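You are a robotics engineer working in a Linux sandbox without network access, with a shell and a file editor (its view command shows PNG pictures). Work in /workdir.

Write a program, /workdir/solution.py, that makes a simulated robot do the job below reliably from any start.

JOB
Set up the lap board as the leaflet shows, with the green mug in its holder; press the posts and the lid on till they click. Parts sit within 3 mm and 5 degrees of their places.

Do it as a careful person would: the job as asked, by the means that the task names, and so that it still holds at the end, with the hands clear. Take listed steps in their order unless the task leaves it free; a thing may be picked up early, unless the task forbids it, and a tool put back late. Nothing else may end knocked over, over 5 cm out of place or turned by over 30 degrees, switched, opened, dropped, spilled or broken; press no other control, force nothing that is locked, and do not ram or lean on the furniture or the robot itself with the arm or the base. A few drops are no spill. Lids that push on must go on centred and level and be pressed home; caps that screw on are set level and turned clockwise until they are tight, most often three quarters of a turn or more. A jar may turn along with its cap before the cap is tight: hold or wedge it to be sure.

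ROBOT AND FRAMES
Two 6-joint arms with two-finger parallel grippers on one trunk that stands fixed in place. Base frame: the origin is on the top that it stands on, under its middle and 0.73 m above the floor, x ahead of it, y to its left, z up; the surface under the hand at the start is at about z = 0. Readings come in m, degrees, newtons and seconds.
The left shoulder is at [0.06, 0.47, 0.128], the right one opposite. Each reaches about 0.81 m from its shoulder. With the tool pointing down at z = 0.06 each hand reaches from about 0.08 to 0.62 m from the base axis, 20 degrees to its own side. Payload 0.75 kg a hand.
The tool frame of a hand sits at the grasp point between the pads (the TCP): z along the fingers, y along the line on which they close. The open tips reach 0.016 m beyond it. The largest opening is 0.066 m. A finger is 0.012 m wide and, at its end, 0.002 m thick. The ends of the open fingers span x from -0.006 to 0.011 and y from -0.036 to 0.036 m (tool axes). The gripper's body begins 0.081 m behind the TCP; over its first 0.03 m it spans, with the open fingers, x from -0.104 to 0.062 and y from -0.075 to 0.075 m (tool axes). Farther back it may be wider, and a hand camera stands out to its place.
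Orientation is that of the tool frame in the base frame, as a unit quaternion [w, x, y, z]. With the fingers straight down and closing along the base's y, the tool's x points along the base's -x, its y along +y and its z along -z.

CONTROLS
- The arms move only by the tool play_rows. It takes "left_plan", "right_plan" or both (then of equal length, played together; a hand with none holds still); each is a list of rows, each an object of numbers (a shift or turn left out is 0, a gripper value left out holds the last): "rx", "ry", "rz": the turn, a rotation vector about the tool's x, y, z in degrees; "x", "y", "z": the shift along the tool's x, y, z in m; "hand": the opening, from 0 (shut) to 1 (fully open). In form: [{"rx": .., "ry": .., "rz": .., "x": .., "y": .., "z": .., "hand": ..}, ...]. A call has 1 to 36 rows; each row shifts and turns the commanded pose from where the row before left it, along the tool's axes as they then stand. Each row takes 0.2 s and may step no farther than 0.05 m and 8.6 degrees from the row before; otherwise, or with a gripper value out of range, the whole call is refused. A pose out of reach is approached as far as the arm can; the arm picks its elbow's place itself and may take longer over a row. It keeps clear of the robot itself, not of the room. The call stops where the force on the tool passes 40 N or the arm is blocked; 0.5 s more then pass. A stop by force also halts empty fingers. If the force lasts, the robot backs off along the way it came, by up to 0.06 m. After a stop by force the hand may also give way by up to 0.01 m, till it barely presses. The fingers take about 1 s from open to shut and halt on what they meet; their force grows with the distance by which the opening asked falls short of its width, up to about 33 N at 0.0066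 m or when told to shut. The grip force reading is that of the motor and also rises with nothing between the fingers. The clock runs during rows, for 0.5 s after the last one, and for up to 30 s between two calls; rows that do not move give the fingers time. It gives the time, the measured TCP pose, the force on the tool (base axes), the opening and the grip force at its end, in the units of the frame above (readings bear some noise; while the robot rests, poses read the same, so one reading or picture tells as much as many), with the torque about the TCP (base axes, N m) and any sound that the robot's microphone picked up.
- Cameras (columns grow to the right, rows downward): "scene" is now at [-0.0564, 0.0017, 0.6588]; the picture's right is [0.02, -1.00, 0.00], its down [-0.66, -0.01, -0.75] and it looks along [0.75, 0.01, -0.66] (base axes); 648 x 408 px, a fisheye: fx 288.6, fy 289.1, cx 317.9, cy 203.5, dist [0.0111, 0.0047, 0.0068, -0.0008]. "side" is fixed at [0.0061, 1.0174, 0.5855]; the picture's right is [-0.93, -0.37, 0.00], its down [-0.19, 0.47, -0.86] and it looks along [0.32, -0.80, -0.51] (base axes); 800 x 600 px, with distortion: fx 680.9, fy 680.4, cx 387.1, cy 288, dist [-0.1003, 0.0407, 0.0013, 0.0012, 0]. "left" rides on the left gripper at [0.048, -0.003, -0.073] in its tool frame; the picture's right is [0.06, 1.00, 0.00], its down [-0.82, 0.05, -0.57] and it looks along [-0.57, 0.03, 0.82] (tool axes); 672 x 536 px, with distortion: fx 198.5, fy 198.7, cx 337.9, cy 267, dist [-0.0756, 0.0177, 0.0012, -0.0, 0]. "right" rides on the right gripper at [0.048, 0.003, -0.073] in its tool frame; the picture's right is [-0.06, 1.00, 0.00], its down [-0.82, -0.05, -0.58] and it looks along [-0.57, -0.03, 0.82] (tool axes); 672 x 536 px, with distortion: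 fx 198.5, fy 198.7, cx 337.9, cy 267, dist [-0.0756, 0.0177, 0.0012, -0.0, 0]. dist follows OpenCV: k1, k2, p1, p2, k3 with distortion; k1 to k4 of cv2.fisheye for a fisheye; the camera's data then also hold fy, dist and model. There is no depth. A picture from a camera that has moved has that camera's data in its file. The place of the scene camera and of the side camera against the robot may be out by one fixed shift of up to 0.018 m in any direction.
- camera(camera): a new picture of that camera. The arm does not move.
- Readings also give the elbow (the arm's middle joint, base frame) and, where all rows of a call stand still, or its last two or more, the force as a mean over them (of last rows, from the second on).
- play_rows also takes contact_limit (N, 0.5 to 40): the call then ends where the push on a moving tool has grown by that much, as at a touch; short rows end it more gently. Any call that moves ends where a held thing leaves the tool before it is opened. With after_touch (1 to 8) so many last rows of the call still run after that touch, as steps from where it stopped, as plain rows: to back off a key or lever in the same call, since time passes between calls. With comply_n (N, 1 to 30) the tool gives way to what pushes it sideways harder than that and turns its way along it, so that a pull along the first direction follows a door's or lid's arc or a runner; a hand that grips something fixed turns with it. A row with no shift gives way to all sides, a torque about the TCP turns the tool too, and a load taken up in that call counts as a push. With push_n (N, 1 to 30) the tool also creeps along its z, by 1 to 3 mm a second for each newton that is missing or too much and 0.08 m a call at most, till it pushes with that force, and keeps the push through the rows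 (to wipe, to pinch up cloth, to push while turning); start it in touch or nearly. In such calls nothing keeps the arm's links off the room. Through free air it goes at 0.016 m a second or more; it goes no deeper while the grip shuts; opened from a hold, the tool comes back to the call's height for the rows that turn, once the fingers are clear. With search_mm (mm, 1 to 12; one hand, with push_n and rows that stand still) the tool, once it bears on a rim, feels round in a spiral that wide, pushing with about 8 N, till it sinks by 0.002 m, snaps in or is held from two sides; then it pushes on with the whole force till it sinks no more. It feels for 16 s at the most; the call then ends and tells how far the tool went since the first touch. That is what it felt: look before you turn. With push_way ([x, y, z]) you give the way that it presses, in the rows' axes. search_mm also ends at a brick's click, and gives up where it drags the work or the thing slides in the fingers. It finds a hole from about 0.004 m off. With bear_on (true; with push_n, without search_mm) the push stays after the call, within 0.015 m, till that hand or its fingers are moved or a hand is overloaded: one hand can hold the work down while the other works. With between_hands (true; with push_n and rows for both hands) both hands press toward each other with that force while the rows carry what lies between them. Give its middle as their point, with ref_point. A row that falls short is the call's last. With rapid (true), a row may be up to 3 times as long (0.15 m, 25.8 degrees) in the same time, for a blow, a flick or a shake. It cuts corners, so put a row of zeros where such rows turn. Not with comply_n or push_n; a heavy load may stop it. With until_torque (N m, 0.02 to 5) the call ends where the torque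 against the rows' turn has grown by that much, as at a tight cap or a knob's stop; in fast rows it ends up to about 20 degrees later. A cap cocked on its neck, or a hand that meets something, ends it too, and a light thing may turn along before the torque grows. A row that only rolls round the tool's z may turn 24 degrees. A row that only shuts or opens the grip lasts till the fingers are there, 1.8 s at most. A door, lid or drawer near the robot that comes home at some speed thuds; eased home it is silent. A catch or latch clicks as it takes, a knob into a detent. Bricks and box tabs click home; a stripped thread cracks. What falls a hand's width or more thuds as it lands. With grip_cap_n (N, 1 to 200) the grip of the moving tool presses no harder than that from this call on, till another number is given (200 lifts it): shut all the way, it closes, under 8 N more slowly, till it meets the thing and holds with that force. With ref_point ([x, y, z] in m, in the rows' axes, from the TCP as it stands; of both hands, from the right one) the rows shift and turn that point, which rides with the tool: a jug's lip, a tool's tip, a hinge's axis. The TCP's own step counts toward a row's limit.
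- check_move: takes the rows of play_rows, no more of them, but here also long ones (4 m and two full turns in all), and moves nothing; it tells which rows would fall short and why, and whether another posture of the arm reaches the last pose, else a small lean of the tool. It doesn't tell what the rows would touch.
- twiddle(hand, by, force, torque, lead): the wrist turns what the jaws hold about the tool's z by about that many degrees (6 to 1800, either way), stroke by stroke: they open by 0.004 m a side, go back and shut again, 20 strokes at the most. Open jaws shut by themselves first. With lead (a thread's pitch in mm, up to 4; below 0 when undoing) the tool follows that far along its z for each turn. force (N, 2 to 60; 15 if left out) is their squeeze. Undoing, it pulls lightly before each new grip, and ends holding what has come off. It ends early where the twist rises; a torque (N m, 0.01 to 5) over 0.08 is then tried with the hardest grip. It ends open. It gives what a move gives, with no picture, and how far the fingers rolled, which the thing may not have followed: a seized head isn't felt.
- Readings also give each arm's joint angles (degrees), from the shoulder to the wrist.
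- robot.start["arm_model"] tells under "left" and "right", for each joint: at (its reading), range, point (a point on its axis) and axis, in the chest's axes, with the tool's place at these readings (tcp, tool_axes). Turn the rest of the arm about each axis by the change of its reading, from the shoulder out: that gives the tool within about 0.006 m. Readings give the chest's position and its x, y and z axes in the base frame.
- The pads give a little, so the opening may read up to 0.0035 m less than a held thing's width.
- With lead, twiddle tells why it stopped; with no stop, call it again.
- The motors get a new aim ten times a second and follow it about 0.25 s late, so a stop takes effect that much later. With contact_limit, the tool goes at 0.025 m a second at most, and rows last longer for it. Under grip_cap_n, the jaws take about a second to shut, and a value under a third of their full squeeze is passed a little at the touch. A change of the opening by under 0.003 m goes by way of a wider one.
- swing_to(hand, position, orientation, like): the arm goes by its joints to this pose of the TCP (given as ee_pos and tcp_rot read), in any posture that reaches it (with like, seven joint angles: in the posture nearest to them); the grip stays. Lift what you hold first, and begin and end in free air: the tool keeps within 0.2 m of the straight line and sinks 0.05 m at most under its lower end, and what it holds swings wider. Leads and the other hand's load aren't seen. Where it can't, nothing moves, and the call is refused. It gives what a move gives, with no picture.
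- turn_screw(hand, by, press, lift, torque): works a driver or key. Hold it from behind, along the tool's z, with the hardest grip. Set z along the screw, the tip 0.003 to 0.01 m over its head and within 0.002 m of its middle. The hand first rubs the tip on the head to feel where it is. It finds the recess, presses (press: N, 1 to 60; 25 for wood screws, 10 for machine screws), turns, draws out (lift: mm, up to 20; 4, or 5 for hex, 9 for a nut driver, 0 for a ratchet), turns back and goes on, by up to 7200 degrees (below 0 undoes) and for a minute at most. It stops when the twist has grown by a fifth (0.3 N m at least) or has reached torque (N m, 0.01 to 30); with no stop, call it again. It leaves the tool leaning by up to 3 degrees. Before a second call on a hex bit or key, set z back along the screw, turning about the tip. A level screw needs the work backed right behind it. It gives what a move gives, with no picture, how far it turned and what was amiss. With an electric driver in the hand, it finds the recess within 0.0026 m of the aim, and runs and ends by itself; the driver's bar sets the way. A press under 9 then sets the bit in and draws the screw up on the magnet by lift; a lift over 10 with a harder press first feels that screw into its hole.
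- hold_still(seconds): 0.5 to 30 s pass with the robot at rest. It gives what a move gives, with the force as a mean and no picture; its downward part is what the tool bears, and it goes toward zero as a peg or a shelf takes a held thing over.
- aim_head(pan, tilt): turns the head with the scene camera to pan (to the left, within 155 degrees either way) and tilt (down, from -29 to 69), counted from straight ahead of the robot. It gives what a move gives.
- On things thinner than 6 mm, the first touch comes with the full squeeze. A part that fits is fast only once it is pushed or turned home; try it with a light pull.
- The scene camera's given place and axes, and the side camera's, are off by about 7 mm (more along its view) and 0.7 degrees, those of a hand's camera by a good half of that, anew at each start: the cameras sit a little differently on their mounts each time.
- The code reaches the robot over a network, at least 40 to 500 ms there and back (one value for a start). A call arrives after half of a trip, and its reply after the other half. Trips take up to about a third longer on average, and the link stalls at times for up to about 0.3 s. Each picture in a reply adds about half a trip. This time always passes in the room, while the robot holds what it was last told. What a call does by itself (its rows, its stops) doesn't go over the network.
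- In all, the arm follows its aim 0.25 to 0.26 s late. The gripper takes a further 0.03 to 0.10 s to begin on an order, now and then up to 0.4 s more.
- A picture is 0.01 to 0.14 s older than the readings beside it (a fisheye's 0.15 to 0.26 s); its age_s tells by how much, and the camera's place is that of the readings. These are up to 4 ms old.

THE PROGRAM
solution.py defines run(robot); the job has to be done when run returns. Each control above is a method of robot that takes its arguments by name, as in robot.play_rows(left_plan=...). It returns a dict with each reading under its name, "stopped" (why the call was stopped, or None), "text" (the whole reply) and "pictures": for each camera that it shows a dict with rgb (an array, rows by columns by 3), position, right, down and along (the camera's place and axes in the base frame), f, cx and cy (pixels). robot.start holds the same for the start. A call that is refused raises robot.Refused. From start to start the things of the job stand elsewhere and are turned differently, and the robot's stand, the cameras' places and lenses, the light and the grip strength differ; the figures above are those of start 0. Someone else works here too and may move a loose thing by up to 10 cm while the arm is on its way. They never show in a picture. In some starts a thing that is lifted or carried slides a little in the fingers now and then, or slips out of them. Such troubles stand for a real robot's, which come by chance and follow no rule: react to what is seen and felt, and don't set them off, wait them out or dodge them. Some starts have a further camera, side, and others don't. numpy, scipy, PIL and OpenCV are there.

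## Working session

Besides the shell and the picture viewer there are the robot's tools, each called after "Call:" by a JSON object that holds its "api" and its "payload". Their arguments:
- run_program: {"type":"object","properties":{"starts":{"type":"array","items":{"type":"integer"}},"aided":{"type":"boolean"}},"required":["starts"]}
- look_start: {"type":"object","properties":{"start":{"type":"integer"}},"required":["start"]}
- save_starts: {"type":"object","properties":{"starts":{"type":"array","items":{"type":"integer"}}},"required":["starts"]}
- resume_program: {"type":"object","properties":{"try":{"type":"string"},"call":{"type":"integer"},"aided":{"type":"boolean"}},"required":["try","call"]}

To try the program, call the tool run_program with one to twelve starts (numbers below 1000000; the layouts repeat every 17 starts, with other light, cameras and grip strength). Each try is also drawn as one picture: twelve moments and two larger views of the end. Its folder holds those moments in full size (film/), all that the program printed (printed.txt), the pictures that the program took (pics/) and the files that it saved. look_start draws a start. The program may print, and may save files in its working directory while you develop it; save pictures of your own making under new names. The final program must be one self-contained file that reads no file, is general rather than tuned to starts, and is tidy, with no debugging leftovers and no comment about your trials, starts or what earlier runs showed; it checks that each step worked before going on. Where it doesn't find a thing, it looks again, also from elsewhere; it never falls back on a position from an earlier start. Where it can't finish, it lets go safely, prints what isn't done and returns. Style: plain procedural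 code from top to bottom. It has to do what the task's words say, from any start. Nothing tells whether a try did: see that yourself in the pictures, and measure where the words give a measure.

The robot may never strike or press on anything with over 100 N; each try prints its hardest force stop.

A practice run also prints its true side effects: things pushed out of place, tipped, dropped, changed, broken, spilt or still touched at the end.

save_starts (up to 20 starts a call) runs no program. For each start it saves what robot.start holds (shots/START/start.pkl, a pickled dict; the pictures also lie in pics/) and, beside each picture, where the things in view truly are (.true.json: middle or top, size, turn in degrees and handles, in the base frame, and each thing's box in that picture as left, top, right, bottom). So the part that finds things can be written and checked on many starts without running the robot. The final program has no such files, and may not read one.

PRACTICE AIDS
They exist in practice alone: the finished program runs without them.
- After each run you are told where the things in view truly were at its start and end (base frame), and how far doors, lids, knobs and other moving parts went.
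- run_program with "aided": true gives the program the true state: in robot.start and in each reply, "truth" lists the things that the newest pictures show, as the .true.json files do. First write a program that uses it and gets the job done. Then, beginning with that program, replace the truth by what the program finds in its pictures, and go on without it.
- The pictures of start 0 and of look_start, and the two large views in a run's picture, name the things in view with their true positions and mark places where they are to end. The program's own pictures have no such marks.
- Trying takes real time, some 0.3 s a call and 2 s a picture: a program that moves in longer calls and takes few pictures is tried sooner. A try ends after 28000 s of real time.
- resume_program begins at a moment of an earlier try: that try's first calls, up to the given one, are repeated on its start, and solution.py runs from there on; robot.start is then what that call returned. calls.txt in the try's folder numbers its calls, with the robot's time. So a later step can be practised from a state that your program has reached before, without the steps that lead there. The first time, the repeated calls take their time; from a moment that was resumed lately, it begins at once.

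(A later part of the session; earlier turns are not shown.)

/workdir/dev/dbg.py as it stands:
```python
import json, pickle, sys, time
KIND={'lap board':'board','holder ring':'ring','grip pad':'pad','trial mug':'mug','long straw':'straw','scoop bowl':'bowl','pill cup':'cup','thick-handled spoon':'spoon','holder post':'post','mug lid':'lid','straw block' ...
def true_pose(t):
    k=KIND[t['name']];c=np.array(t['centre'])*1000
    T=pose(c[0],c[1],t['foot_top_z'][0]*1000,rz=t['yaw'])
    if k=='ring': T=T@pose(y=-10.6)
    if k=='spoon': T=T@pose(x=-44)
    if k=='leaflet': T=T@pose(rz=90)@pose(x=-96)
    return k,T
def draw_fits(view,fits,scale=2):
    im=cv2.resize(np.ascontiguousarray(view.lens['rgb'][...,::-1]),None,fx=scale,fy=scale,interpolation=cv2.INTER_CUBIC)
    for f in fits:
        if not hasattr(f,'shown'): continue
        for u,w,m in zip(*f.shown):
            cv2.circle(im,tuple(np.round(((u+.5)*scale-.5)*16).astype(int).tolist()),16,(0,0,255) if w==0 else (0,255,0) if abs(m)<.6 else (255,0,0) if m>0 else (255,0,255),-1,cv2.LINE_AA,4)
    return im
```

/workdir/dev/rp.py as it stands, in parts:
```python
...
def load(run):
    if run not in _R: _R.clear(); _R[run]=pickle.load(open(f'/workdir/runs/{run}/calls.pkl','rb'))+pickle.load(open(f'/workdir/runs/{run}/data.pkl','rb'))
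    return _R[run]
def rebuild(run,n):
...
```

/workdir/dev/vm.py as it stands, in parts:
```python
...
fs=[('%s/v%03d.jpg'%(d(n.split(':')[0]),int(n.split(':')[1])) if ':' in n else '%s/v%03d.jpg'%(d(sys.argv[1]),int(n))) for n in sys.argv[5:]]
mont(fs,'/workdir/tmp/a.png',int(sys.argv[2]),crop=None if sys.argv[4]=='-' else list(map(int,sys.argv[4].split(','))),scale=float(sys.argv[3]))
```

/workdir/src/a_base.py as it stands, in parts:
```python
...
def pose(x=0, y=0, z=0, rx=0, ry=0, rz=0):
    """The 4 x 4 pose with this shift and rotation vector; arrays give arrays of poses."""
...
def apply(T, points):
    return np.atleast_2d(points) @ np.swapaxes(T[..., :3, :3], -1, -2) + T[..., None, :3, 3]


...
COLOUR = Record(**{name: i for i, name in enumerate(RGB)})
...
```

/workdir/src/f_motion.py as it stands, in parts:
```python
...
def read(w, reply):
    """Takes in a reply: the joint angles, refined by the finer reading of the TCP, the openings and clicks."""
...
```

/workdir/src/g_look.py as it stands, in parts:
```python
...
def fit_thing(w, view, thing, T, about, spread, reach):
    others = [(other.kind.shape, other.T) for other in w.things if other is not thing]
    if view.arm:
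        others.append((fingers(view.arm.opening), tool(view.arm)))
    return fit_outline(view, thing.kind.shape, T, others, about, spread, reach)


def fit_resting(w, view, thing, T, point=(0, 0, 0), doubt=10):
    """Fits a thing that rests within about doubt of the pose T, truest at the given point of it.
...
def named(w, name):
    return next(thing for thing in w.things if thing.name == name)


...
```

Call:
{"api": "run_program", "payload": {"starts": [154,155,165,166,167,168], "aided": true}}

```text
start 154: the program ran to its end; ended at 431 s after 284 calls; force stops 0; side effects: none; picture: runs/024_start154/film.png
truly, at the start (base frame, m): lap board middle [0.289, -0.006, 0.014], turned -85.0 degrees; holder ring middle [0.341, 0.441, 0.008], turned 51.0 degrees; grip pad middle [0.293, -0.282, 0.006], turned -92.0 degrees; trial mug middle [0.416, -0.438, 0.063], turned -29.0 degrees; long straw middle [0.288, -0.465, 0.1], turned -112.0 degrees; scoop bowl middle [0.34, 0.262, 0.023], turned -93.0 degrees; pill cup middle [0.508, 0.265, 0.019], turned 146.0 degrees; thick-handled spoon middle [0.525, -0.285, 0.013], turned -170.0 degrees; holder post middle [0.185, 0.32, 0.04], turned 89.0 degrees; holder post middle [0.088, 0.242, 0.04], turned -92.0 degrees; holder post middle [0.128, 0.363, 0.04], turned -15.0 degrees; mug lid middle [0.055, -0.277, 0.016], turned 1.0 degrees; leaflet middle [0.559, -0.021, 0.133], turned -88.0 degrees; straw block middle [0.288, -0.465, 0.023], turned -112.0 degrees
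truly, at the end (base frame, m): lap board middle [0.289, -0.006, 0.014], turned -85.0 degrees; holder ring middle [0.341, 0.441, 0.008], turned 51.0 degrees; grip pad middle [0.31, -0.103, 0.024], turned -79.0 degrees; trial mug middle [0.31, -0.101, 0.092], turned -101.0 degrees; long straw middle [0.288, -0.465, 0.1], turned -112.0 degrees; scoop bowl middle [0.34, 0.262, 0.023], turned -93.0 degrees; pill cup middle [0.508, 0.265, 0.019], turned 146.0 degrees; thick-handled spoon middle [0.526, -0.28, 0.013], turned -172.0 degrees; holder post middle [0.185, 0.32, 0.04], turned 89.0 degrees; holder post middle [0.088, 0.242, 0.04], turned -92.0 degrees; holder post middle [0.128, 0.363, 0.04], turned -15.0 degrees; mug lid middle [0.31, -0.101, 0.163], turned -85.0 degrees; straw block middle [0.288, -0.465, 0.023], turned -112.0 degrees
Trouble: the pad is not in the fingers as it should be
Trouble: the right hand does not get to its place
Trouble: the mug is not in the fingers as it should be
Trouble: the lid is not in the fingers as it should be
The lap board is set up.

start 155: the program ran to its end; ended at 1069 s after 594 calls; force stops 0; side effects: lap mug is still touched; picture: runs/024_start155/film.png
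truly, at the start (base frame, m): lap board middle [0.242, 0.023, 0.014], turned -179.0 degrees; holder ring middle [0.45, 0.428, 0.008], turned 148.0 degrees; grip pad middle [0.431, -0.478, 0.006], turned -167.0 degrees; trial mug middle [0.185, -0.314, 0.063], turned 86.0 degrees; long straw middle [0.419, -0.339, 0.1], turned -118.0 degrees; scoop bowl middle [0.326, 0.26, 0.023], turned -92.0 degrees; pill cup middle [0.134, 0.354, 0.019], turned -80.0 degrees; thick-handled spoon middle [0.228, -0.183, 0.013], turned 0.0 degrees; holder post middle [0.414, 0.199, 0.04], turned 76.0 degrees; holder post middle [0.152, 0.164, 0.04], turned -8.0 degrees; holder post middle [0.56, 0.304, 0.04], turned -129.0 degrees; mug lid middle [0.304, -0.287, 0.016], turned -106.0 degrees; leaflet middle [0.547, 0.057, 0.133], turned -90.0 degrees; straw block middle [0.419, -0.339, 0.023], turned -118.0 degrees
truly, at the end (base frame, m): lap board middle [0.242, 0.023, 0.014], turned -179.0 degrees; holder ring middle [0.45, 0.428, 0.008], turned 148.0 degrees; grip pad middle [0.144, 0.008, 0.024], turned -106.0 degrees; trial mug middle [0.214, -0.475, 0.325], turned -89.0 degrees; long straw middle [0.419, -0.335, 0.1], turned -103.0 degrees; scoop bowl middle [0.326, 0.26, 0.023], turned -92.0 degrees; pill cup middle [0.134, 0.354, 0.019], turned -80.0 degrees; thick-handled spoon middle [0.228, -0.182, 0.013], turned 3.0 degrees; holder post middle [0.414, 0.199, 0.04], turned 76.0 degrees; holder post middle [0.152, 0.164, 0.04], turned -8.0 degrees; holder post middle [0.56, 0.304, 0.04], turned -129.0 degrees; mug lid middle [0.306, -0.294, 0.016], turned -109.0 degrees; straw block middle [0.42, -0.339, 0.023], turned -119.0 degrees
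Trouble: the mug is not in the fingers as it should be
Trouble: the right hand does not get to its place
Trouble: the mug is not where it was
Trouble: the mug is nowhere to be seen
Trouble: the mug is nowhere to be seen
Trouble: the mug is nowhere to be seen
Trouble: the mug is nowhere to be seen
Trouble: the mug is nowhere to be seen
Trouble: the mug is not where it was
Trouble: the mug is not where it was
Trouble: the mug is nowhere to be seen
Not done: mug, lid

start 165: the program ran to its end; ended at 420 s after 280 calls; force stops 0; side effects: none; picture: runs/024_start165/film.png
truly, at the start (base frame, m): lap board middle [0.268, 0.08, 0.014], turned 2.0 degrees; holder ring middle [0.112, 0.315, 0.008], turned 153.0 degrees; grip pad middle [0.096, -0.344, 0.006], turned 166.0 degrees; trial mug middle [0.391, -0.4, 0.063], turned -136.0 degrees; long straw middle [0.393, -0.267, 0.1], turned -113.0 degrees; scoop bowl middle [0.359, 0.37, 0.023], turned -86.0 degrees; pill cup middle [0.524, 0.395, 0.019], turned -81.0 degrees; thick-handled spoon middle [0.309, -0.111, 0.013], turned -1.0 degrees; holder post middle [0.48, 0.32, 0.04], turned 85.0 degrees; holder post middle [0.198, 0.565, 0.04], turned 168.0 degrees; holder post middle [0.271, 0.504, 0.04], turned -15.0 degrees; mug lid middle [0.095, -0.174, 0.016], turned -2.0 degrees; straw block middle [0.393, -0.267, 0.023], turned -113.0 degrees; cutlery grip middle [0.35, -0.726, 0.054], turned -99.0 degrees; cutlery grip middle [0.35, -0.794, 0.054], turned -94.0 degrees; cutlery grip middle [0.35, -0.862, 0.054], turned -84.0 degrees
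truly, at the end (base frame, m): lap board middle [0.268, 0.08, 0.014], turned 2.0 degrees; holder ring middle [0.112, 0.315, 0.008], turned 153.0 degrees; grip pad middle [0.365, 0.096, 0.024], turned -177.0 degrees; trial mug middle [0.367, 0.095, 0.092], turned -159.0 degrees; long straw middle [0.393, -0.267, 0.1], turned -113.0 degrees; scoop bowl middle [0.359, 0.37, 0.023], turned -86.0 degrees; pill cup middle [0.524, 0.395, 0.019], turned -81.0 degrees; thick-handled spoon middle [0.309, -0.111, 0.013], turned -1.0 degrees; holder post middle [0.48, 0.32, 0.04], turned 85.0 degrees; holder post middle [0.198, 0.565, 0.04], turned 168.0 degrees; holder post middle [0.271, 0.504, 0.04], turned -15.0 degrees; mug lid middle [0.283, -0.053, 0.026], turned 13.0 degrees; cutlery grip middle [0.35, -0.726, 0.054], turned -99.0 degrees; straw block middle [0.393, -0.267, 0.023], turned -113.0 degrees
Trouble: the pad is not in the fingers as it should be
Trouble: the mug is not in the fingers as it should be
Trouble: the lid is not in the fingers as it should be
Trouble: the fingers missed the lid
Trouble: the left arm cannot get at the lid
Trouble: the left arm cannot get at the lid
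Trouble: the left arm cannot get at the lid
Trouble: the left arm cannot get at the lid
Trouble: the left arm cannot get at the lid
Trouble: the left arm cannot get at the lid
Trouble: the left arm cannot get at the lid
Trouble: the left arm cannot get at the lid
Trouble: the left arm cannot get at the lid
Not done: lid

start 166: the program ran to its end; ended at 414 s after 263 calls; force stops 0; side effects: none; picture: runs/024_start166/film.png
truly, at the start (base frame, m): lap board middle [0.349, -0.039, 0.014], turned -86.0 degrees; holder ring middle [0.332, 0.47, 0.008], turned 141.0 degrees; grip pad middle [0.08, -0.15, 0.006], turned -5.0 degrees; trial mug middle [0.356, -0.326, 0.063], turned 175.0 degrees; long straw middle [0.401, -0.45, 0.1], turned -80.0 degrees; scoop bowl middle [0.368, 0.262, 0.023], turned 56.0 degrees; pill cup middle [0.092, 0.152, 0.019], turned 146.0 degrees; thick-handled spoon middle [0.183, -0.33, 0.013], turned -161.0 degrees; holder post middle [0.263, 0.328, 0.04], turned 3.0 degrees; holder post middle [0.499, 0.21, 0.04], turned -176.0 degrees; holder post middle [0.116, -0.001, 0.04], turned 176.0 degrees; mug lid middle [0.287, -0.518, 0.016], turned 62.0 degrees; leaflet middle [0.601, -0.031, 0.133], turned -89.0 degrees; straw block middle [0.401, -0.45, 0.023], turned -80.0 degrees
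truly, at the end (base frame, m): lap board middle [0.349, -0.039, 0.014], turned -86.0 degrees; holder ring middle [0.332, 0.47, 0.008], turned 141.0 degrees; grip pad middle [0.368, -0.136, 0.024], turned -44.0 degrees; trial mug middle [0.368, -0.136, 0.092], turned -16.0 degrees; long straw middle [0.401, -0.45, 0.1], turned -80.0 degrees; scoop bowl middle [0.368, 0.262, 0.023], turned 56.0 degrees; pill cup middle [0.092, 0.152, 0.019], turned 146.0 degrees; thick-handled spoon middle [0.183, -0.33, 0.013], turned -161.0 degrees; holder post middle [0.263, 0.328, 0.04], turned 3.0 degrees; holder post middle [0.499, 0.21, 0.04], turned -176.0 degrees; holder post middle [0.116, -0.001, 0.04], turned 176.0 degrees; mug lid middle [0.368, -0.136, 0.163], turned 149.0 degrees; straw block middle [0.401, -0.45, 0.023], turned -80.0 degrees
Trouble: the pad is not in the fingers as it should be
Trouble: the mug is not in the fingers as it should be
Trouble: the lid is not in the fingers as it should be
The lap board is set up.

start 167: the program ran to its end; ended at 382 s after 254 calls; force stops 0; side effects: none; picture: runs/024_start167/film.png
truly, at the start (base frame, m): lap board middle [0.34, -0.025, 0.014], turned -87.0 degrees; holder ring middle [0.25, 0.442, 0.008], turned 68.0 degrees; grip pad middle [0.272, -0.465, 0.006], turned 163.0 degrees; trial mug middle [0.051, -0.173, 0.063], turned -60.0 degrees; long straw middle [0.376, -0.458, 0.1], turned -114.0 degrees; scoop bowl middle [0.317, 0.261, 0.023], turned -93.0 degrees; pill cup middle [0.389, 0.429, 0.019], turned -39.0 degrees; thick-handled spoon middle [0.306, -0.253, 0.013], turned 0.0 degrees; holder post middle [0.427, 0.351, 0.04], turned -55.0 degrees; holder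 post middle [0.195, 0.233, 0.04], turned -53.0 degrees; holder post middle [0.499, 0.2, 0.04], turned -28.0 degrees; mug lid middle [0.218, -0.356, 0.016], turned -108.0 degrees; leaflet middle [0.61, -0.075, 0.133], turned -89.0 degrees
truly, at the end (base frame, m): lap board middle [0.34, -0.025, 0.014], turned -87.0 degrees; holder ring middle [0.25, 0.442, 0.008], turned 68.0 degrees; grip pad middle [0.358, -0.122, 0.024], turned 176.0 degrees; trial mug middle [0.358, -0.123, 0.092], turned 110.0 degrees; long straw middle [0.376, -0.458, 0.1], turned -114.0 degrees; scoop bowl middle [0.317, 0.261, 0.023], turned -93.0 degrees; pill cup middle [0.389, 0.429, 0.019], turned -39.0 degrees; thick-handled spoon middle [0.306, -0.253, 0.013], turned 0.0 degrees; holder post middle [0.427, 0.351, 0.04], turned -55.0 degrees; holder post middle [0.195, 0.233, 0.04], turned -53.0 degrees; holder post middle [0.499, 0.2, 0.04], turned -28.0 degrees; mug lid middle [0.311, -0.25, 0.037], turned -99.0 degrees; straw block middle [0.376, -0.458, 0.023], turned -114.0 degrees
Trouble: the mug is not in the fingers as it should be
Trouble: the lid is not in the fingers as it should be
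Trouble: the left arm cannot get at the lid
Trouble: the left arm cannot get at the lid
Trouble: the left arm cannot get at the lid
Trouble: the left arm cannot get at the lid
Trouble: the left arm cannot get at the lid
Trouble: the left arm cannot get at the lid
Trouble: the left arm cannot get at the lid
Trouble: the left arm cannot get at the lid
Trouble: the left arm cannot get at the lid
Trouble: the left arm cannot get at the lid
Not done: lid

start 168: the program ran to its end; ended at 711 s after 386 calls; force stops 0; side effects: none; picture: runs/024_start168/film.png
truly, at the start (base frame, m): lap board middle [0.352, -0.015, 0.014], turned -91.0 degrees; holder ring middle [0.235, 0.431, 0.008], turned -103.0 degrees; grip pad middle [0.236, -0.511, 0.006], turned 162.0 degrees; trial mug middle [0.426, -0.319, 0.063], turned 22.0 degrees; long straw middle [0.362, -0.437, 0.1], turned -69.0 degrees; scoop bowl middle [0.292, 0.263, 0.023], turned -89.0 degrees; pill cup middle [0.503, 0.241, 0.019], turned -19.0 degrees; thick-handled spoon middle [0.104, -0.261, 0.013], turned 144.0 degrees; holder post middle [0.382, 0.348, 0.04], turned 21.0 degrees; holder post middle [0.622, 0.23, 0.04], turned -166.0 degrees; holder post middle [0.194, 0.036, 0.04], turned -148.0 degrees; mug lid middle [0.253, -0.301, 0.016], turned -92.0 degrees; leaflet middle [0.602, -0.031, 0.133], turned -93.0 degrees; straw block middle [0.362, -0.437, 0.023], turned -69.0 degrees
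truly, at the end (base frame, m): lap board middle [0.352, -0.015, 0.014], turned -91.0 degrees; holder ring middle [0.235, 0.431, 0.008], turned -103.0 degrees; grip pad middle [0.363, -0.114, 0.024], turned 15.0 degrees; trial mug middle [0.365, -0.113, 0.092], turned 23.0 degrees; long straw middle [0.362, -0.437, 0.1], turned -69.0 degrees; scoop bowl middle [0.292, 0.263, 0.023], turned -89.0 degrees; pill cup middle [0.503, 0.241, 0.019], turned -19.0 degrees; thick-handled spoon middle [0.104, -0.261, 0.013], turned 144.0 degrees; holder post middle [0.382, 0.348, 0.04], turned 21.0 degrees; holder post middle [0.622, 0.23, 0.04], turned -166.0 degrees; holder post middle [0.194, 0.036, 0.04], turned -148.0 degrees; mug lid middle [0.331, -0.238, 0.016], turned -1.0 degrees; straw block middle [0.362, -0.437, 0.023], turned -69.0 degrees
Trouble: the pad is not in the fingers as it should be
Trouble: the mug is not in the fingers as it should be
Trouble: the lid is not in the fingers as it should be
Trouble: the lid is not where it was
Trouble: the lid is not between the fingers
Trouble: the fingers missed the lid
Trouble: the lid is not between the fingers
Trouble: the lid is not between the fingers
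Trouble: the lid is not between the fingers
Trouble: the fingers missed the lid
Trouble: the right hand does not get to its place
Trouble: the fingers missed the lid
Trouble: the lid is not between the fingers
Not done: lid
```

```bash
cd /workdir && for r in 154 155 165 166 167 168; do echo == $r; grep "INJECTED\|TROUBLE [pdt]\|TURN_R\|RELAY\| plan .* mug\|fingers (0" runs/024_start$r/log.txt | cut -c1-120| head -24; done; python - <<'E'
import pickle
for r in (154,165,166,167,168):
    m,v=pickle.load(open(f'/workdir/runs/024_start{r}/data.pkl','rb')); last=None
    for x in v:
        for t in x['truth']:
            if t['name']=='mug lid' and not x['arm'] and (t['centre'],t['tilt'])!=last: last=(t['centre'],t['tilt']); print(r,x['n'],last)
E
```

```text
== 154
[61 116]    fingers (0,) -> 56.4 32.6
[65 121] INJECTED DROP pad [ 314. -158.   73.]
[67 124]    fingers (0,) -> 0.0 25.6
[70 126] TROUBLE place the pad is not in the fingers as it should be
[86 150] TROUBLE pick the right hand does not get to its place
[104 176]    fingers (0,) -> 56.5 33.0
[128 204]    plan right mug cost 2.0 tilt 4 [ -7.  38. 110.]
[138 215]    fingers (0,) -> 2.0 33.0
[142 220] INJECTED DROP mug [ 420. -326.   73.]
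[144 222]    fingers (0,) -> 0.1 25.6
[147 226] TROUBLE place the mug is not in the fingers as it should be
[154 237] TURN_ROUND mug
[155 258]    plan right mug cost 1.7 tilt -85 [0. 0. 8.]
[164 269]    fingers (0,) -> 64.1 32.2
[187 296]    plan right mug cost 10.0 tilt 30 [ -7. -38. 110.]
[195 310]    fingers (0,) -> 3.2 33.2
[235 362]    fingers (0,) -> 24.8 33.2
[239 368] INJECTED DROP lid [ 191. -124.  169.]
[241 370]    fingers (0,) -> 0.0 25.5
[244 374] TROUBLE place the lid is not in the fingers as it should be
[261 401]    fingers (0,) -> 23.8 32.6
== 155
[61 117]    fingers (0,) -> 55.7 33.1
[87 157]    plan right mug cost 2.2 tilt 4 [ 34. -20. 110.]
[96 169]    fingers (0,) -> 2.8 32.7
[100 175] INJECTED DROP mug [ 214. -183.   97.]
[102 177]    fingers (0,) -> 0.0 25.7
[105 180] TROUBLE place the mug is not in the fingers as it should be
[112 194] TURN_ROUND mug
[113 219]    plan right mug cost 11.7 tilt -95 [-0.  0.  8.]
[120 232] TROUBLE pick the right hand does not get to its place
[120 232] TROUBLE turn_round the right hand does not get to its place
[126 245] RELAY mug
[127 274]    plan right mug cost 51.2 tilt 45 [  7. -38. 110.]
[130 279] TROUBLE pick the mug is not where it was
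[469 844]    plan left mug cost 10.2 tilt 30 [ -7. -38. 110.]
[472 853] TROUBLE pick the mug is not where it was
[531 958]    plan left mug cost 12.1 tilt 25 [ -7.  38. 110.]
[534 966] TROUBLE pick the mug is not where it was
== 165
[60 110]    fingers (0,) -> 56.3 30.2
[64 117] INJECTED DROP pad [ 175. -130.   91.]
[66 120]    fingers (0,) -> 0.1 23.6
[69 126] TROUBLE place the pad is not in the fingers as it should be
[87 157]    fingers (0,) -> 56.2 30.0
[111 188]    plan right mug cost 5.7 tilt 30 [ -0. -39. 110.]
[120 199]    fingers (0,) -> 3.0 30.4
[124 204] INJECTED DROP mug [ 453. -305.  100.]
[126 207]    fingers (0,) -> 0.0 22.9
[129 212] TROUBLE place the mug is not in the fingers as it should be
[137 226]    plan right mug cost 5.9 tilt 30 [ 37. -13. 110.]
[146 237]    fingers (0,) -> 3.8 30.2
[198 306]    fingers (0,) -> 24.7 29.8
[202 312] INJECTED DROP lid [290. -55. 155.]
[204 314]    fingers (0,) -> 0.1 23.5
[207 318] TROUBLE place the lid is not in the fingers as it should be
[225 345]    fingers (0,) -> 0.0 23.5
[225 345] TROUBLE pick the fingers missed the lid
[236 362] TROUBLE pick the left arm cannot get at the lid
[242 373] RELAY lid
[243 374] TROUBLE pick the left arm cannot get at the lid
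[247 379] RELAY lid
[248 380] TROUBLE pick the left arm cannot get at the lid
[252 385] RELAY lid
== 166
[61 122]    fingers (0,) -> 56.3 27.0
[65 128] INJECTED DROP pad [ 267. -111.   72.]
[67 131]    fingers (0,) -> 0.0 21.6
[70 134] TROUBLE place the pad is not in the fingers as it should be
[86 160]    fingers (0,) -> 56.3 26.2
[111 190]    plan right mug cost 2.1 tilt 4 [-25.  30. 110.]
[120 200]    fingers (0,) -> 2.8 26.8
[124 206] INJECTED DROP mug [ 375. -246.   82.]
[126 208]    fingers (0,) -> 0.0 21.3
[129 210] TROUBLE place the mug is not in the fingers as it should be
[136 222] TURN_ROUND mug
[137 244]    plan right mug cost 1.8 tilt -85 [0. 0. 8.]
[146 255]    fingers (0,) -> 64.7 24.3
[166 284]    plan right mug cost 9.7 tilt 30 [ -7.  38. 110.]
[177 299]    fingers (0,) -> 3.7 27.5
[215 348]    fingers (0,) -> 23.8 26.8
[219 353] INJECTED DROP lid [ 313. -411.  177.]
[221 356]    fingers (0,) -> 0.0 21.8
[224 362] TROUBLE place the lid is not in the fingers as it should be
[242 386]    fingers (0,) -> 24.7 27.3
== 167
[61 115]    fingers (0,) -> 55.8 24.7
[86 147]    plan right mug cost 2.1 tilt 4 [ 38.  -7. 110.]
[95 158]    fingers (0,) -> 2.1 25.0
[99 164] INJECTED DROP mug [ 301. -108.  106.]
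[101 166]    fingers (0,) -> 0.0 18.6
[104 168] TROUBLE place the mug is not in the fingers as it should be
[111 179] TURN_ROUND mug
[112 198]    plan right mug cost 1.9 tilt -85 [0. 0. 8.]
[121 210]    fingers (0,) -> 64.4 24.9
[140 234]    plan right mug cost 9.8 tilt 30 [ -7.  38. 110.]
[148 249]    fingers (0,) -> 3.1 25.2
[190 301]    fingers (0,) -> 24.4 25.6
[194 307] INJECTED DROP lid [ 315. -251.  152.]
[196 309]    fingers (0,) -> 0.0 18.5
[199 314] TROUBLE place the lid is not in the fingers as it should be
[206 325] RELAY lid
[207 327] TROUBLE pick the left arm cannot get at the lid
[211 331] RELAY lid
[212 333] TROUBLE pick the left arm cannot get at the lid
[216 337] RELAY lid
[217 338] TROUBLE pick the left arm cannot get at the lid
[221 343] RELAY lid
[222 344] TROUBLE pick the left arm cannot get at the lid
[226 348] RELAY lid
== 168
[61 132]    fingers (0,) -> 56.2 31.5
[65 140] INJECTED DROP pad [ 277. -430.  186.]
[67 143]    fingers (0,) -> 0.0 21.9
[70 150] TROUBLE place the pad is not in the fingers as it should be
[86 181]    fingers (0,) -> 56.5 32.1
[110 221]    plan right mug cost 2.1 tilt 4 [-25.  30. 110.]
[120 235]    fingers (0,) -> 2.2 32.0
[124 242] INJECTED DROP mug [ 409. -211.   82.]
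[126 244]    fingers (0,) -> 0.0 22.5
[129 247] TROUBLE place the mug is not in the fingers as it should be
[136 260] TURN_ROUND mug
[137 287]    plan right mug cost 1.9 tilt -85 [0. 0. 8.]
[150 306]    fingers (0,) -> 64.3 31.4
[169 339]    plan right mug cost 11.7 tilt -30 [  7. -38. 110.]
[178 355]    fingers (0,) -> 3.9 31.9
[220 420]    fingers (0,) -> 24.6 31.7
[224 427] INJECTED DROP lid [ 348. -154.  201.]
[226 430]    fingers (0,) -> 0.1 25.1
[229 433] TROUBLE place the lid is not in the fingers as it should be
[240 454] TROUBLE pick the lid is not where it was
[254 478] TROUBLE pick the lid is not between the fingers
[272 507]    fingers (0,) -> 0.0 22.8
[272 507] TROUBLE pick the fingers missed the lid
[287 533] TROUBLE pick the lid is not between the fingers
154 9 ([0.055, -0.277, 0.016], 0)
154 251 ([0.194, -0.12, 0.034], 0)
154 284 ([0.31, -0.101, 0.163], 0)
165 9 ([0.095, -0.174, 0.016], 0)
165 214 ([0.283, -0.053, 0.026], 20)
166 9 ([0.287, -0.518, 0.016], 0)
166 231 ([0.309, -0.417, 0.016], 0)
166 263 ([0.368, -0.136, 0.163], 0)
167 9 ([0.218, -0.356, 0.016], 0)
167 206 ([0.311, -0.25, 0.037], 7)
168 9 ([0.253, -0.301, 0.016], 0)
168 236 ([0.319, -0.248, 0.02], 146)
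168 356 ([0.33, -0.24, 0.016], 180)
```

```bash
cd /workdir && awk -F'[][ ]' '$2>=112 && $2<=127' runs/024_start155/log.txt | grep -v "fit \(post\|ring\|cup\|bowl\|straw\|leaflet\|block\)" | cut -c1-190; echo; awk -F'[][ ]' '$2>=214 && $2<=243' runs/024_start165/log.txt | grep  "lid\|LOOK\|move " | cut -c1-190; echo;  awk -F'[][ ]' '$2>=206 && $2<=207' runs/024_start167/log.txt | grep  "lid\|spoon\|LOOK\|move " | cut -c1-190; python - <<'E'
import cv2,numpy as np,glob
def g(r,n): 
    f=min(glob.glob(f'/workdir/runs/024_start{r}/v*.jpg'),key=lambda f:abs(int(f[-7:-4])-n)); im=cv2.imread(f); h,w=im.shape[:2]
    im=im[h//2-330:h//2+170,w//2-260:w//2+340].copy(); cv2.putText(im,f[-12:-4],(5,20),0,.6,(0,255,255),2); return im
cv2.imwrite('/workdir/tmp/a.png',np.vstack([np.hstack([g(155,116),g(155,120),g(165,218)]),np.hstack([g(165,223),g(165,236),g(167,206)])]))
E
```

```text
[112 194] LOOK scene v112
[112 194]   fit board share 0.98 n 221 moved [ 1.   0.5 -1.2  0.  -0.  -0.1] ERR [ 1.   0.8 -0.2] yaw 0.5 tilt 0.0/0 z [0.0, 0.028]
[112 194]   fit mug share 0.00 n 76 moved [0. 0. 0. 0. 0. 0.] ERR [-186.6  230.7   53.5] yaw 0.0 tilt 0.0/88 z [-0.005, 0.082]
[112 194]   search mug (False,) share 0.17 [ 306. -231.    0.    0.    0.    0.] n 87 ERR [-25.4  -9.   24.5] yaw 0.0 tilt 0.0/88 z [-0.005, 0.082] 0.1s
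[112 194]   search mug (True,) share 0.95 [ 274. -236.   31.   -9.   85.   10.] n 96 ERR [ 4.  -1.2 -1.8] yaw 0.0 tilt 85.6/88 z [-0.005, 0.082] 0.6s
[112 194]   fit pad share 0.00 n 0 moved [ 0. -0.  0.  0.  0. -0.] ERR [-0.9  0.  -0.5] yaw 0.0 tilt 0.0/0 z [0.018, 0.029]
[112 194]   fit lid share 1.00 n 46 moved [ 0.1 -5.6  1.   0.  -0.   0.6] ERR [ 1.8 -0.1  0.5] yaw 0.0 tilt 0.0/0 z [0.0, 0.031]
[112 194]   fit spoon share 0.98 n 72 moved [ 0.1 -0.2  0.4 -0.  -0.   0.2] ERR [-0.5 -0.6 -0.6] yaw -0.3 tilt 0.0/0 z [0.0, 0.025]
[112 194]   fit mug share 0.95 n 96 moved [-0.1  0.   0.8 -0.   0.   0. ] ERR [ 3.8 -1.1 -1. ] yaw 0.0 tilt 85.6/88 z [-0.005, 0.082]
[112 194] TURN_ROUND mug
[112 194] PICK right mug
[112 194] APPROACH right mug
[113 219]    fingers (74,) -> 65.6 0.1
[113 219]    plan right mug cost 11.7 tilt -95 [-0.  0.  8.]
[114 226]     move r 29 at [ 283.9 -234.7   81.2] miss [ 2.1 -0.1 -0.8] [-0.45  0.55 -0.52  0.33  0.34  0.13] F [0.3 0.6 1.1] open 65.6
[116 227] LOOK right v116
[116 227]   fit lid share 1.00 n 73 moved [ 1.1 -4.   0.8  0.  -0.   0.1] ERR [2.8 1.5 0.3] yaw 0.0 tilt 0.0/0 z [0.0, 0.031]
[116 227]   fit spoon share 0.98 n 72 moved [ 1.3  1.1 -1.   0.  -0.1  0.7] ERR [ 0.7  1.  -2. ] yaw 0.1 tilt 0.1/0 z [0.0, 0.025]
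[116 227]   fit mug share 0.76 n 144 moved [-2.7  3.7  0.8 -0.   0.1 -1.6] ERR [ 1.6  1.  -1.1] yaw 0.0 tilt 85.7/88 z [-0.005, 0.082]
[116 227]   fit mug share 0.90 n 144 moved [ 0.8 -1.   5.5  0.8  3.3  0.8] ERR [2.4 0.7 0.7] yaw 0.0 tilt 88.7/88 z [-0.005, 0.082]
[116 227]   fit mug share 0.76 n 144 moved [-0.   0.   0.8 -0.   0.1 -0. ] ERR [ 1.6  1.  -1.1] yaw 0.0 tilt 85.7/88 z [-0.005, 0.082]
[117 229]     move r 2 at [ 279.6 -230.7   81.8] miss [ 0.5  0.2 -0.2] [-0.15  0.13 -0.13  0.2   0.04 -0.48] F [ 0.6  0.2 -1.1] open 65.6
[117 229]    settle 0 miss [ 0.5  0.2 -0.2] [-0.   0.2  0.2] bias [ 0.06  0.15 -0.1   0.02  0.22 -0.2 ]
[118 230]     move r 6 at [ 281.3 -228.9   37.3] miss [2.2 1.9 5.3] [-0.01 -0.55 -0.49 -0.12  0.39 -0.03] F [-2.2 -2.2 13.9] open 66.0
[120 232] LOOK right v120
[120 232]   fit mug share 0.83 n 121 moved [ 2.5  3.  -0.7 -0.   0.2 -0.6] ERR [ 1.2  1.4 -0.7] yaw 0.0 tilt 85.8/86 z [-0.009, 0.081]
[120 232] TROUBLE pick the right hand does not get to its place
[120 232] TROUBLE turn_round the right hand does not get to its place
[120 232] CLEAR_HAND left
[121 234] PARK left
[121 234] CLEAR_HAND right
[123 237]     move r 5 at [ 279.8 -228.7   95.4] miss [-1.9 -0.3 -1.9] [ 0.06  0.09  0.24  0.31 -0.02  0.03] F [-0.4 -0.2 -1.9] open 65.9
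[123 237] PARK right
[124 244]     move r 27 at [ 262.6 -472.6  358.7] miss [ 0.1 -0.3 -1. ] [ 0.37 -0.21  0.39 -0.46 -0.37  0.13] F [ 0.3  0.2 -2.8] open 65.9
[124 244] PARK left
[124 244] PARK right
[124 244] SURVEY
[126 245] LOOK scene v126
[126 245]   fit board share 0.98 n 222 moved [ 1.1  0.5 -1.2  0.  -0.  -0.1] ERR [ 1.1  0.8 -0.2] yaw 0.5 tilt 0.0/0 z [0.0, 0.028]
[126 245]   fit mug share 0.00 n 99 moved [ 0. -0.  0. -0. -0.  0.] ERR [ 127.2  254.4 -300.8] yaw 0.0 tilt 85.6/108 z [0.279, 0.396]
[126 245]   fit mug share 0.00 n 99 moved [ 0. -0.  0. -0. -0.  0.] ERR [ 127.2  254.4 -300.8] yaw 0.0 tilt 85.6/108 z [0.279, 0.396]
[126 245]   fit mug share 0.00 n 76 moved [0. 0. 0. 0. 0. 0.] ERR [ -63.6  481.7 -245.5] yaw 0.0 tilt 0.0/108 z [0.279, 0.396]
[126 245]   search mug (False,) share 0.00  0.0s
[126 245]   search mug (True,) share 0.00  0.3s
[126 245]   fit pad share 0.00 n 0 moved [ 0. -0.  0.  0.  0. -0.] ERR [-0.9  0.  -0.5] yaw 0.0 tilt 0.0/0 z [0.018, 0.029]
[126 245]   fit lid share 1.00 n 47 moved [ 0.1 -4.5  0.6  0.   0.   0.2] ERR [ 1.8 -0.9  0.1] yaw 0.0 tilt 0.0/0 z [0.0, 0.031]
[126 245]   fit spoon share 1.00 n 71 moved [-1.1 -2.6  0.3 -0.  -0.   2.4] ERR [-0.5 -0.9 -0.7] yaw 0.4 tilt 0.0/0 z [0.0, 0.025]
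[126 245] RELAY mug
[126 245] PICK right mug
[126 245] APPROACH right mug
[127 274]    fingers (21,) -> 65.3 31.5
[127 274]    plan right mug cost 51.2 tilt 45 [  7. -38. 110.]

[214 330] LOOK scene v214
[214 330]   fit lid share 0.80 n 35 moved [-0.8  0.9  0.1 -0.   0.   1.5] ERR [ 87.1 145.5 136.6] yaw 0.0 tilt 0.0/20 z [-0.005, 0.058]
[214 330]   search lid (False,) share 0.71 [291. -53.   0.   0.   0.   0.] n 34 ERR [  8.3  -0.4 -10.5] yaw 0.0 tilt 0.0/20 z [-0.005, 0.058] 0.2s
[214 330]   fit lid share 0.74 n 35 moved [-0.1 -0.   0.2 -0.   0.   1.5] ERR [ 87.  145.5 136.7] yaw 0.0 tilt 0.0/20 z [-0.005, 0.058]
[214 330] PICK left lid
[214 330] APPROACH left lid
[215 332]    plan left lid cost 13.8 tilt 0 [ 0.  0. 19.]
[216 335]     move l 14 at [367.9  91.4 219. ] miss [-2.2 -1.1  3. ] [-0.24 -0.45  0.18 -0.1  -0.18 -0.12] F [-3.   3.9 -1.6] open 46.0
[218 336] LOOK left v218
[218 336]   fit lid share 0.63 n 118 moved [ 0.3  0.  -4.3  0.   0.1  0.9] ERR [ 87.3 145.6 132.2] yaw 0.0 tilt 0.1/20 z [-0.005, 0.058]
[218 336]   fit lid share 0.61 n 115 moved [-0.6  0.9 -4.2  0.   0.1  1.2] ERR [ 87.3 145.6 132.3] yaw 0.0 tilt 0.1/20 z [-0.005, 0.058]
[218 336]   search lid (False,) share 0.81 [280. -49.   0.   0.   0.   0.] n 21 ERR [ -3.4   3.6 -10.5] yaw 0.0 tilt 0.0/20 z [-0.005, 0.058] 0.2s
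[218 336]   fit lid share 0.55 n 74 moved [ 0.2  0.5 -7.1 -1.8 -1.6  0.7] ERR [ 87.6 145.9 129.4] yaw 0.0 tilt 2.4/20 z [-0.005, 0.058]
[218 336]   fit lid share 0.62 n 117 moved [ 0.   0.1 -4.2  0.   0.1  0.2] ERR [ 87.3 145.7 132.3] yaw 0.0 tilt 0.1/20 z [-0.005, 0.058]
[219 339]     move l 4 at [370.4  92.8 186.4] miss [ 0.1  0.2 -3.6] [ 0.02  0.05  0.6   0.01 -0.47  0.16] F [ 3.8 -3.8  1.2] open 46.0
[220 340]     move l 2 at [370.4  93.1 191. ] miss [0.1 0.4 1.3] [ 0.04  0.14 -0.48  0.02  0.52  0.13] F [-0.4  0.8 -1.7] open 46.0
[221 341]     move l 4 at [370.8  93.3 163.9] miss [ 0.5  0.7 -2.1] [ 0.06  0.19  0.08  0.09  0.02 -0.03] F [ 2.8 -3.6  0.7] open 46.0
[223 342] LOOK left v223
[223 342]   fit lid share 0.48 n 103 moved [ 0.3 -0.  -3.2  0.1  0.1  0.4] ERR [ 87.6 145.5 133.3] yaw 0.0 tilt 0.1/20 z [-0.005, 0.058]
[224 344]     move l 2 at [370.7  92.2 166.3] miss [ 0.3 -0.4  0.5] [ 0.06  0.09 -0.23 -0.13  0.09 -0.02] F [ 0.2  0.1 -1.9] open 46.0
[225 345] TROUBLE pick the fingers missed the lid
[228 349]     move l 5 at [370.9  93.2 228.8] miss [-0.   0.9  0.3] [-0.02 -0.32  0.49  0.18 -0.27  0.11] F [-2.5  4.  -1.9] open 34.0
[229 353]     move l 14 at [260.6 469.  363.7] miss [-3.7 -1.   1.3] [-0.37 -0.59  0.11  0.09  0.34 -0.14] F [1.  0.2 2.6] open 34.0
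[232 356] LOOK scene v232
[232 356]   fit lid share 0.79 n 34 moved [-0.9  0.8  0.1 -0.   0.   1.1] ERR [ 86.9 145.5 136.6] yaw 0.0 tilt 0.0/20 z [-0.005, 0.058]
[232 356]   search lid (False,) share 0.74 [291. -53.   0.   0.   0.   0.] n 35 ERR [  8.1  -0.2 -10.5] yaw 0.0 tilt 0.0/20 z [-0.005, 0.058] 0.2s
[232 356]   fit lid share 0.85 n 34 moved [-0.1 -0.   0.1 -0.   0.   1. ] ERR [ 86.8 145.5 136.6] yaw 0.0 tilt 0.0/20 z [-0.005, 0.058]
[232 356] PICK left lid
[232 356] APPROACH left lid
[233 358]    plan left lid cost 13.8 tilt 0 [ 0.  0. 19.]
[234 361]     move l 14 at [372.   93.4 217.7] miss [2.  0.9 1.7] [ 0.37 -0.01 -0.32 -0.28  0.06  0.26] F [-2.5  3.4 -2. ] open 46.0
[236 362] LOOK left v236
[236 362]   fit lid share 0.67 n 129 moved [ 0.   1.  -3.3  0.   0.   1. ] ERR [ 87.  146.4 133.2] yaw 0.0 tilt 0.0/20 z [-0.005, 0.058]
[236 362]   fit lid share 0.68 n 131 moved [-0.6  1.7 -3.6  0.   0.1  0.7] ERR [ 87.2 146.4 132.9] yaw 0.0 tilt 0.1/20 z [-0.005, 0.058]
[236 362]   search lid (False,) share 0.90 [457.  81.   0.   0.   0.   0.] n 20 ERR [173.8 134.4 -10.5] yaw 0.0 tilt 0.0/20 z [-0.005, 0.058] 0.2s
[236 362]   fit lid share 1.00 n 12 moved [-1.2  0.3 -0.3  0.   0.   0. ] ERR [172.6 134.7 -10.8] yaw 0.0 tilt 0.0/20 z [-0.005, 0.058]
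[236 362] TROUBLE approach the left arm cannot get at the lid
[236 362] TROUBLE pick the left arm cannot get at the lid
[238 366]     move l 5 at [362.1 105.8 273.6] miss [ 1. -1. -4.] [ 0.02  0.79 -0.53 -0.01  0.38  0.11] F [ 1.3 -1.3 -0.1] open 46.0
[239 370]     move l 13 at [263.2 470.4 363.6] miss [-1.1  0.4  1.2] [-0.02 -0.48  0.13  0.13 -0.26 -0.14] F [ 0.6 -0.5  2.4] open 46.0
[242 373] LOOK scene v242
[242 373]   fit lid share 0.08 n 12 moved [-1.3  0.5 -0.2  0.   0.  -0. ] ERR [172.6 134.9 -10.7] yaw 0.0 tilt 0.0/20 z [-0.005, 0.058]
[242 373] RELAY lid
[242 373] PICK left lid
[242 373] APPROACH left lid
[243 374] TROUBLE approach the left arm cannot get at the lid
[243 374] TROUBLE pick the left arm cannot get at the lid

[206 325] LOOK scene v206
[206 325]   fit lid share 0.74 n 35 moved [ 2.8 -1.2 -0.4  0.   0.   0.1] ERR [ 55.7 126.4 125.1] yaw 0.0 tilt 0.0/7 z [0.015, 0.059]
[206 325]   search lid (False,) share 1.00 [ 327. -260.    0.    0.    0.    0.] n 45 ERR [ 16.4 -10.1 -21.5] yaw 0.0 tilt 0.0/7 z [0.015, 0.059] 0.1s
[206 325]   fit spoon share 0.74 n 57 moved [-3.2 -3.3  0.3  0.  -0.  -0.3] ERR [ 3.  -0.7 -0.7] yaw -0.2 tilt 0.0/0 z [0.0, 0.025]
[206 325]   fit lid share 1.00 n 49 moved [-0.3  0.3  0.7  0.   0.1 -1.3] ERR [ 16.1  -9.9 -20.8] yaw 0.0 tilt 0.1/7 z [0.015, 0.059]
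[206 325] RELAY lid
[206 325] PICK left lid
[206 325] APPROACH left lid
[207 327] TROUBLE approach the left arm cannot get at the lid
[207 327] TROUBLE pick the left arm cannot get at the lid
```

View /workdir/tmp/a.png

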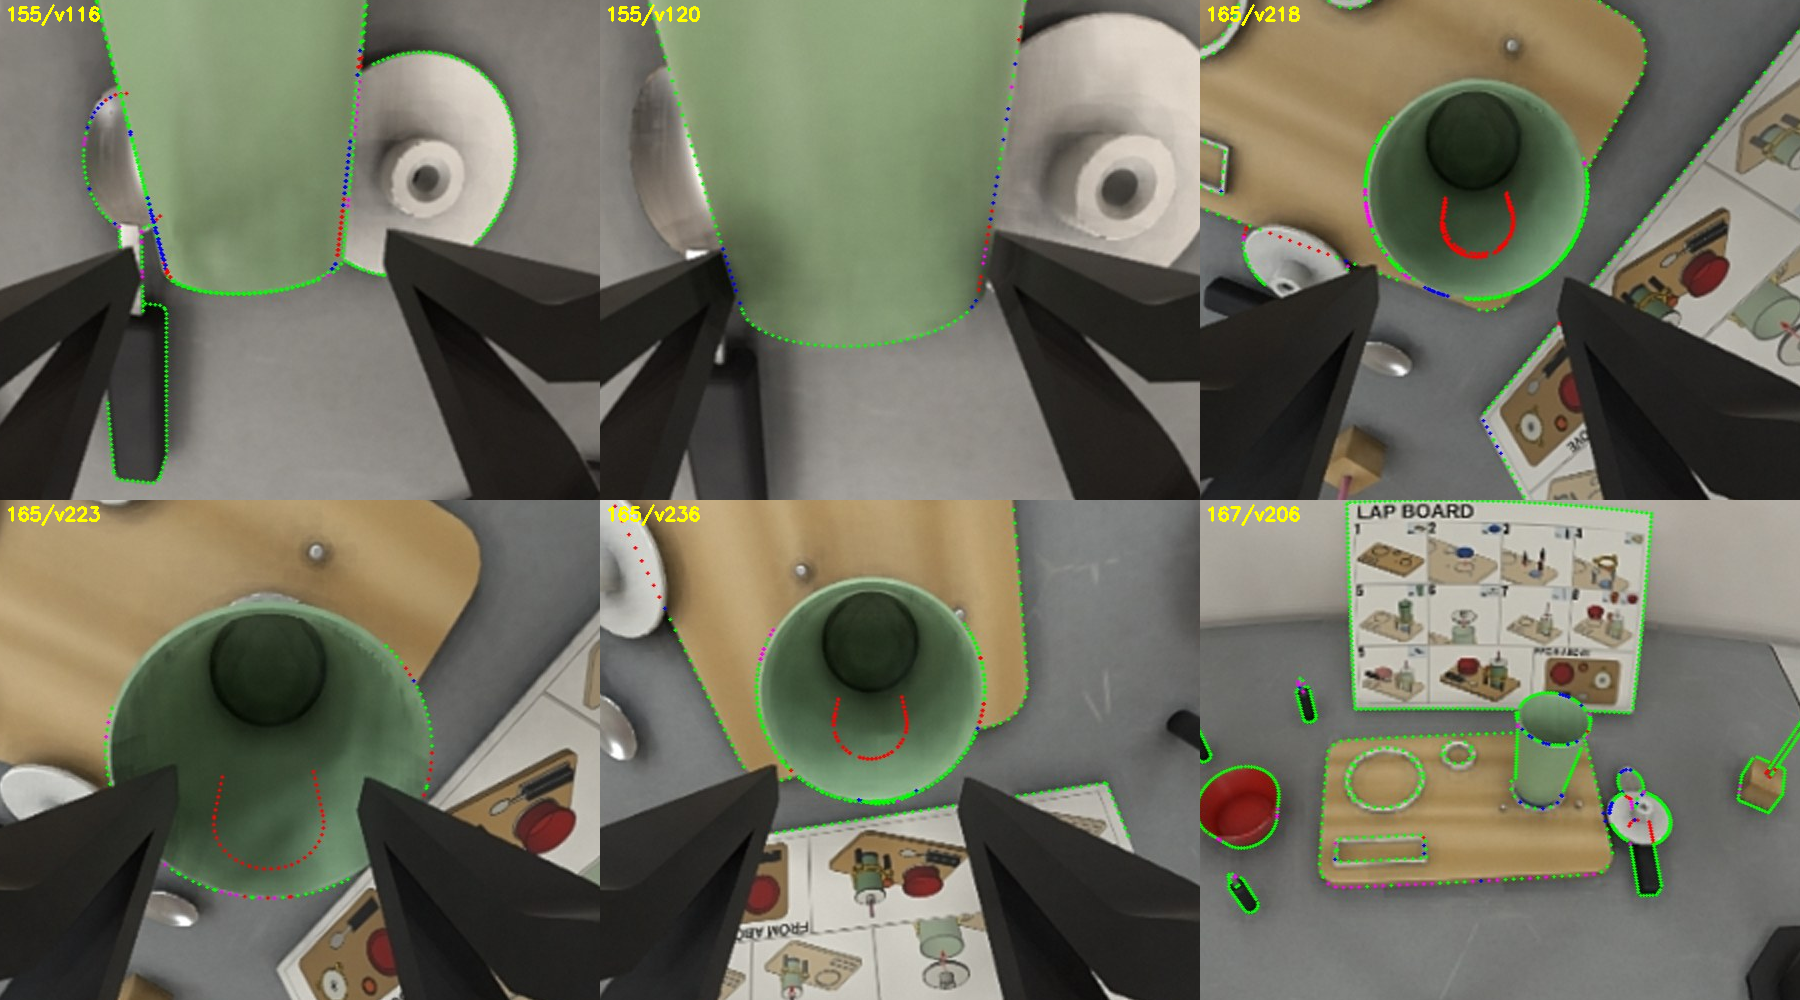

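```bash
cd /workdir && export OMP_NUM_THREADS=1 OPENBLAS_NUM_THREADS=1 && cat > tmp/j3.py <<'E'
exec(open('/workdir/dev/rp.py').read())
import collections
R=collections.defaultdict(list)
for f in sorted(glob.glob('runs/02[034]*/data.pkl')+glob.glob('runs/019*/data.pkl'))[int(sys.argv[1])::2]:
    run=f.split('/')[1]; start,calls,moves,views=load(run); k=0
    for v in views:
        fs=[x for x in v.get('fits',[]) if x[0]=='lid']; ts=[np.array(t['centre'])*1000 for t in v['truth'] if t['name']=='mug lid']
        if not fs or not ts: continue
        mug=dict(v['things'])['mug']
        if mug[2,3]<20:
            k+=1
            if k>1: continue
        w,arm,view,_=rebuild(run,v['n']); lid=named(w,'lid'); old=view.like.copy(); new=old.copy(); new[COLOUR.white]*=1-new[COLOUR.green]
        x=fs[0]; tests=[]
        if norm(apply(x[5],[0,0,15])[0]-ts[0])<12: tests.append(('true %s %s'%('hand' if arm else 'scene','high' if ts[0][2]>140 else 'low'),lambda:fit_thing(w,view,lid,x[1],x[2],x[3],x[4])))
        if mug[2,3]>20 and ts[0][2]<50 and not arm: tests.append(('false',lambda:fit_resting(w,view,lid,mug@pose(z=118))))
        for tag,fn in tests:
            view.like=old; a=fn(); view.like=new; b=fn(); R[tag].append((a.share,b.share,norm((a.T-b.T)[:3,3]),run,v['n']))
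for tag,r in R.items():
    a=np.array([x[:3] for x in r]); print(tag,len(a),'old',np.percentile(a[:,0],[0,10,50,90,100]),'new',np.percentile(a[:,1],[0,10,50,90,100]),'move',np.percentile(a[:,2],[50,90,100]),r[(a[:,1]-a[:,0]).argmin()][3:])
E
python tmp/j3.py 0 > tmp/o1.txt & python tmp/j3.py 1 > tmp/o2.txt; wait; cat tmp/o1.txt tmp/o2.txt
```

```text
true scene low 26 old [1. 1. 1. 1. 1.] new [1. 1. 1. 1. 1.] move [0. 0. 0.] ('019_start123', 92)
false 38 old [0.49 0.6  0.74 0.84 0.91] new [0.   0.   0.14 0.3  0.33] move [1.3  3.76 7.03] ('024_start165', 272)
true hand low 46 old [0.84 0.87 1.   1.   1.  ] new [0.84 0.87 1.   1.   1.  ] move [0. 0. 0.] ('019_start134', 280)
true hand high 62 old [0.64 0.84 0.94 1.   1.  ] new [0.64 0.84 0.94 1.   1.  ] move [0. 0. 0.] ('019_start134', 291)
true scene high 67 old [0.98 1.   1.   1.   1.  ] new [0.98 1.   1.   1.   1.  ] move [0. 0. 0.] ('019_start134', 307)
true hand low 68 old [0.21 0.59 1.   1.   1.  ] new [0.21 0.59 1.   1.   1.  ] move [0.   0.   0.03] ('019_start133', 55)
true scene low 28 old [0.97 1.   1.   1.   1.  ] new [0.97 1.   1.   1.   1.  ] move [0. 0. 0.] ('019_start133', 273)
false 25 old [0.   0.61 0.77 0.91 0.93] new [0.   0.14 0.23 0.34 0.63] move [0.97 3.92 4.99] ('020_start140', 245)
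true hand high 67 old [0.56 0.86 0.95 1.   1.  ] new [0.56 0.86 0.95 1.   1.  ] move [0. 0. 0.] ('019_start133', 288)
true scene high 71 old [0.98 1.   1.   1.   1.  ] new [0.98 1.   1.   1.   1.  ] move [0. 0. 0.] ('019_start133', 306)
```

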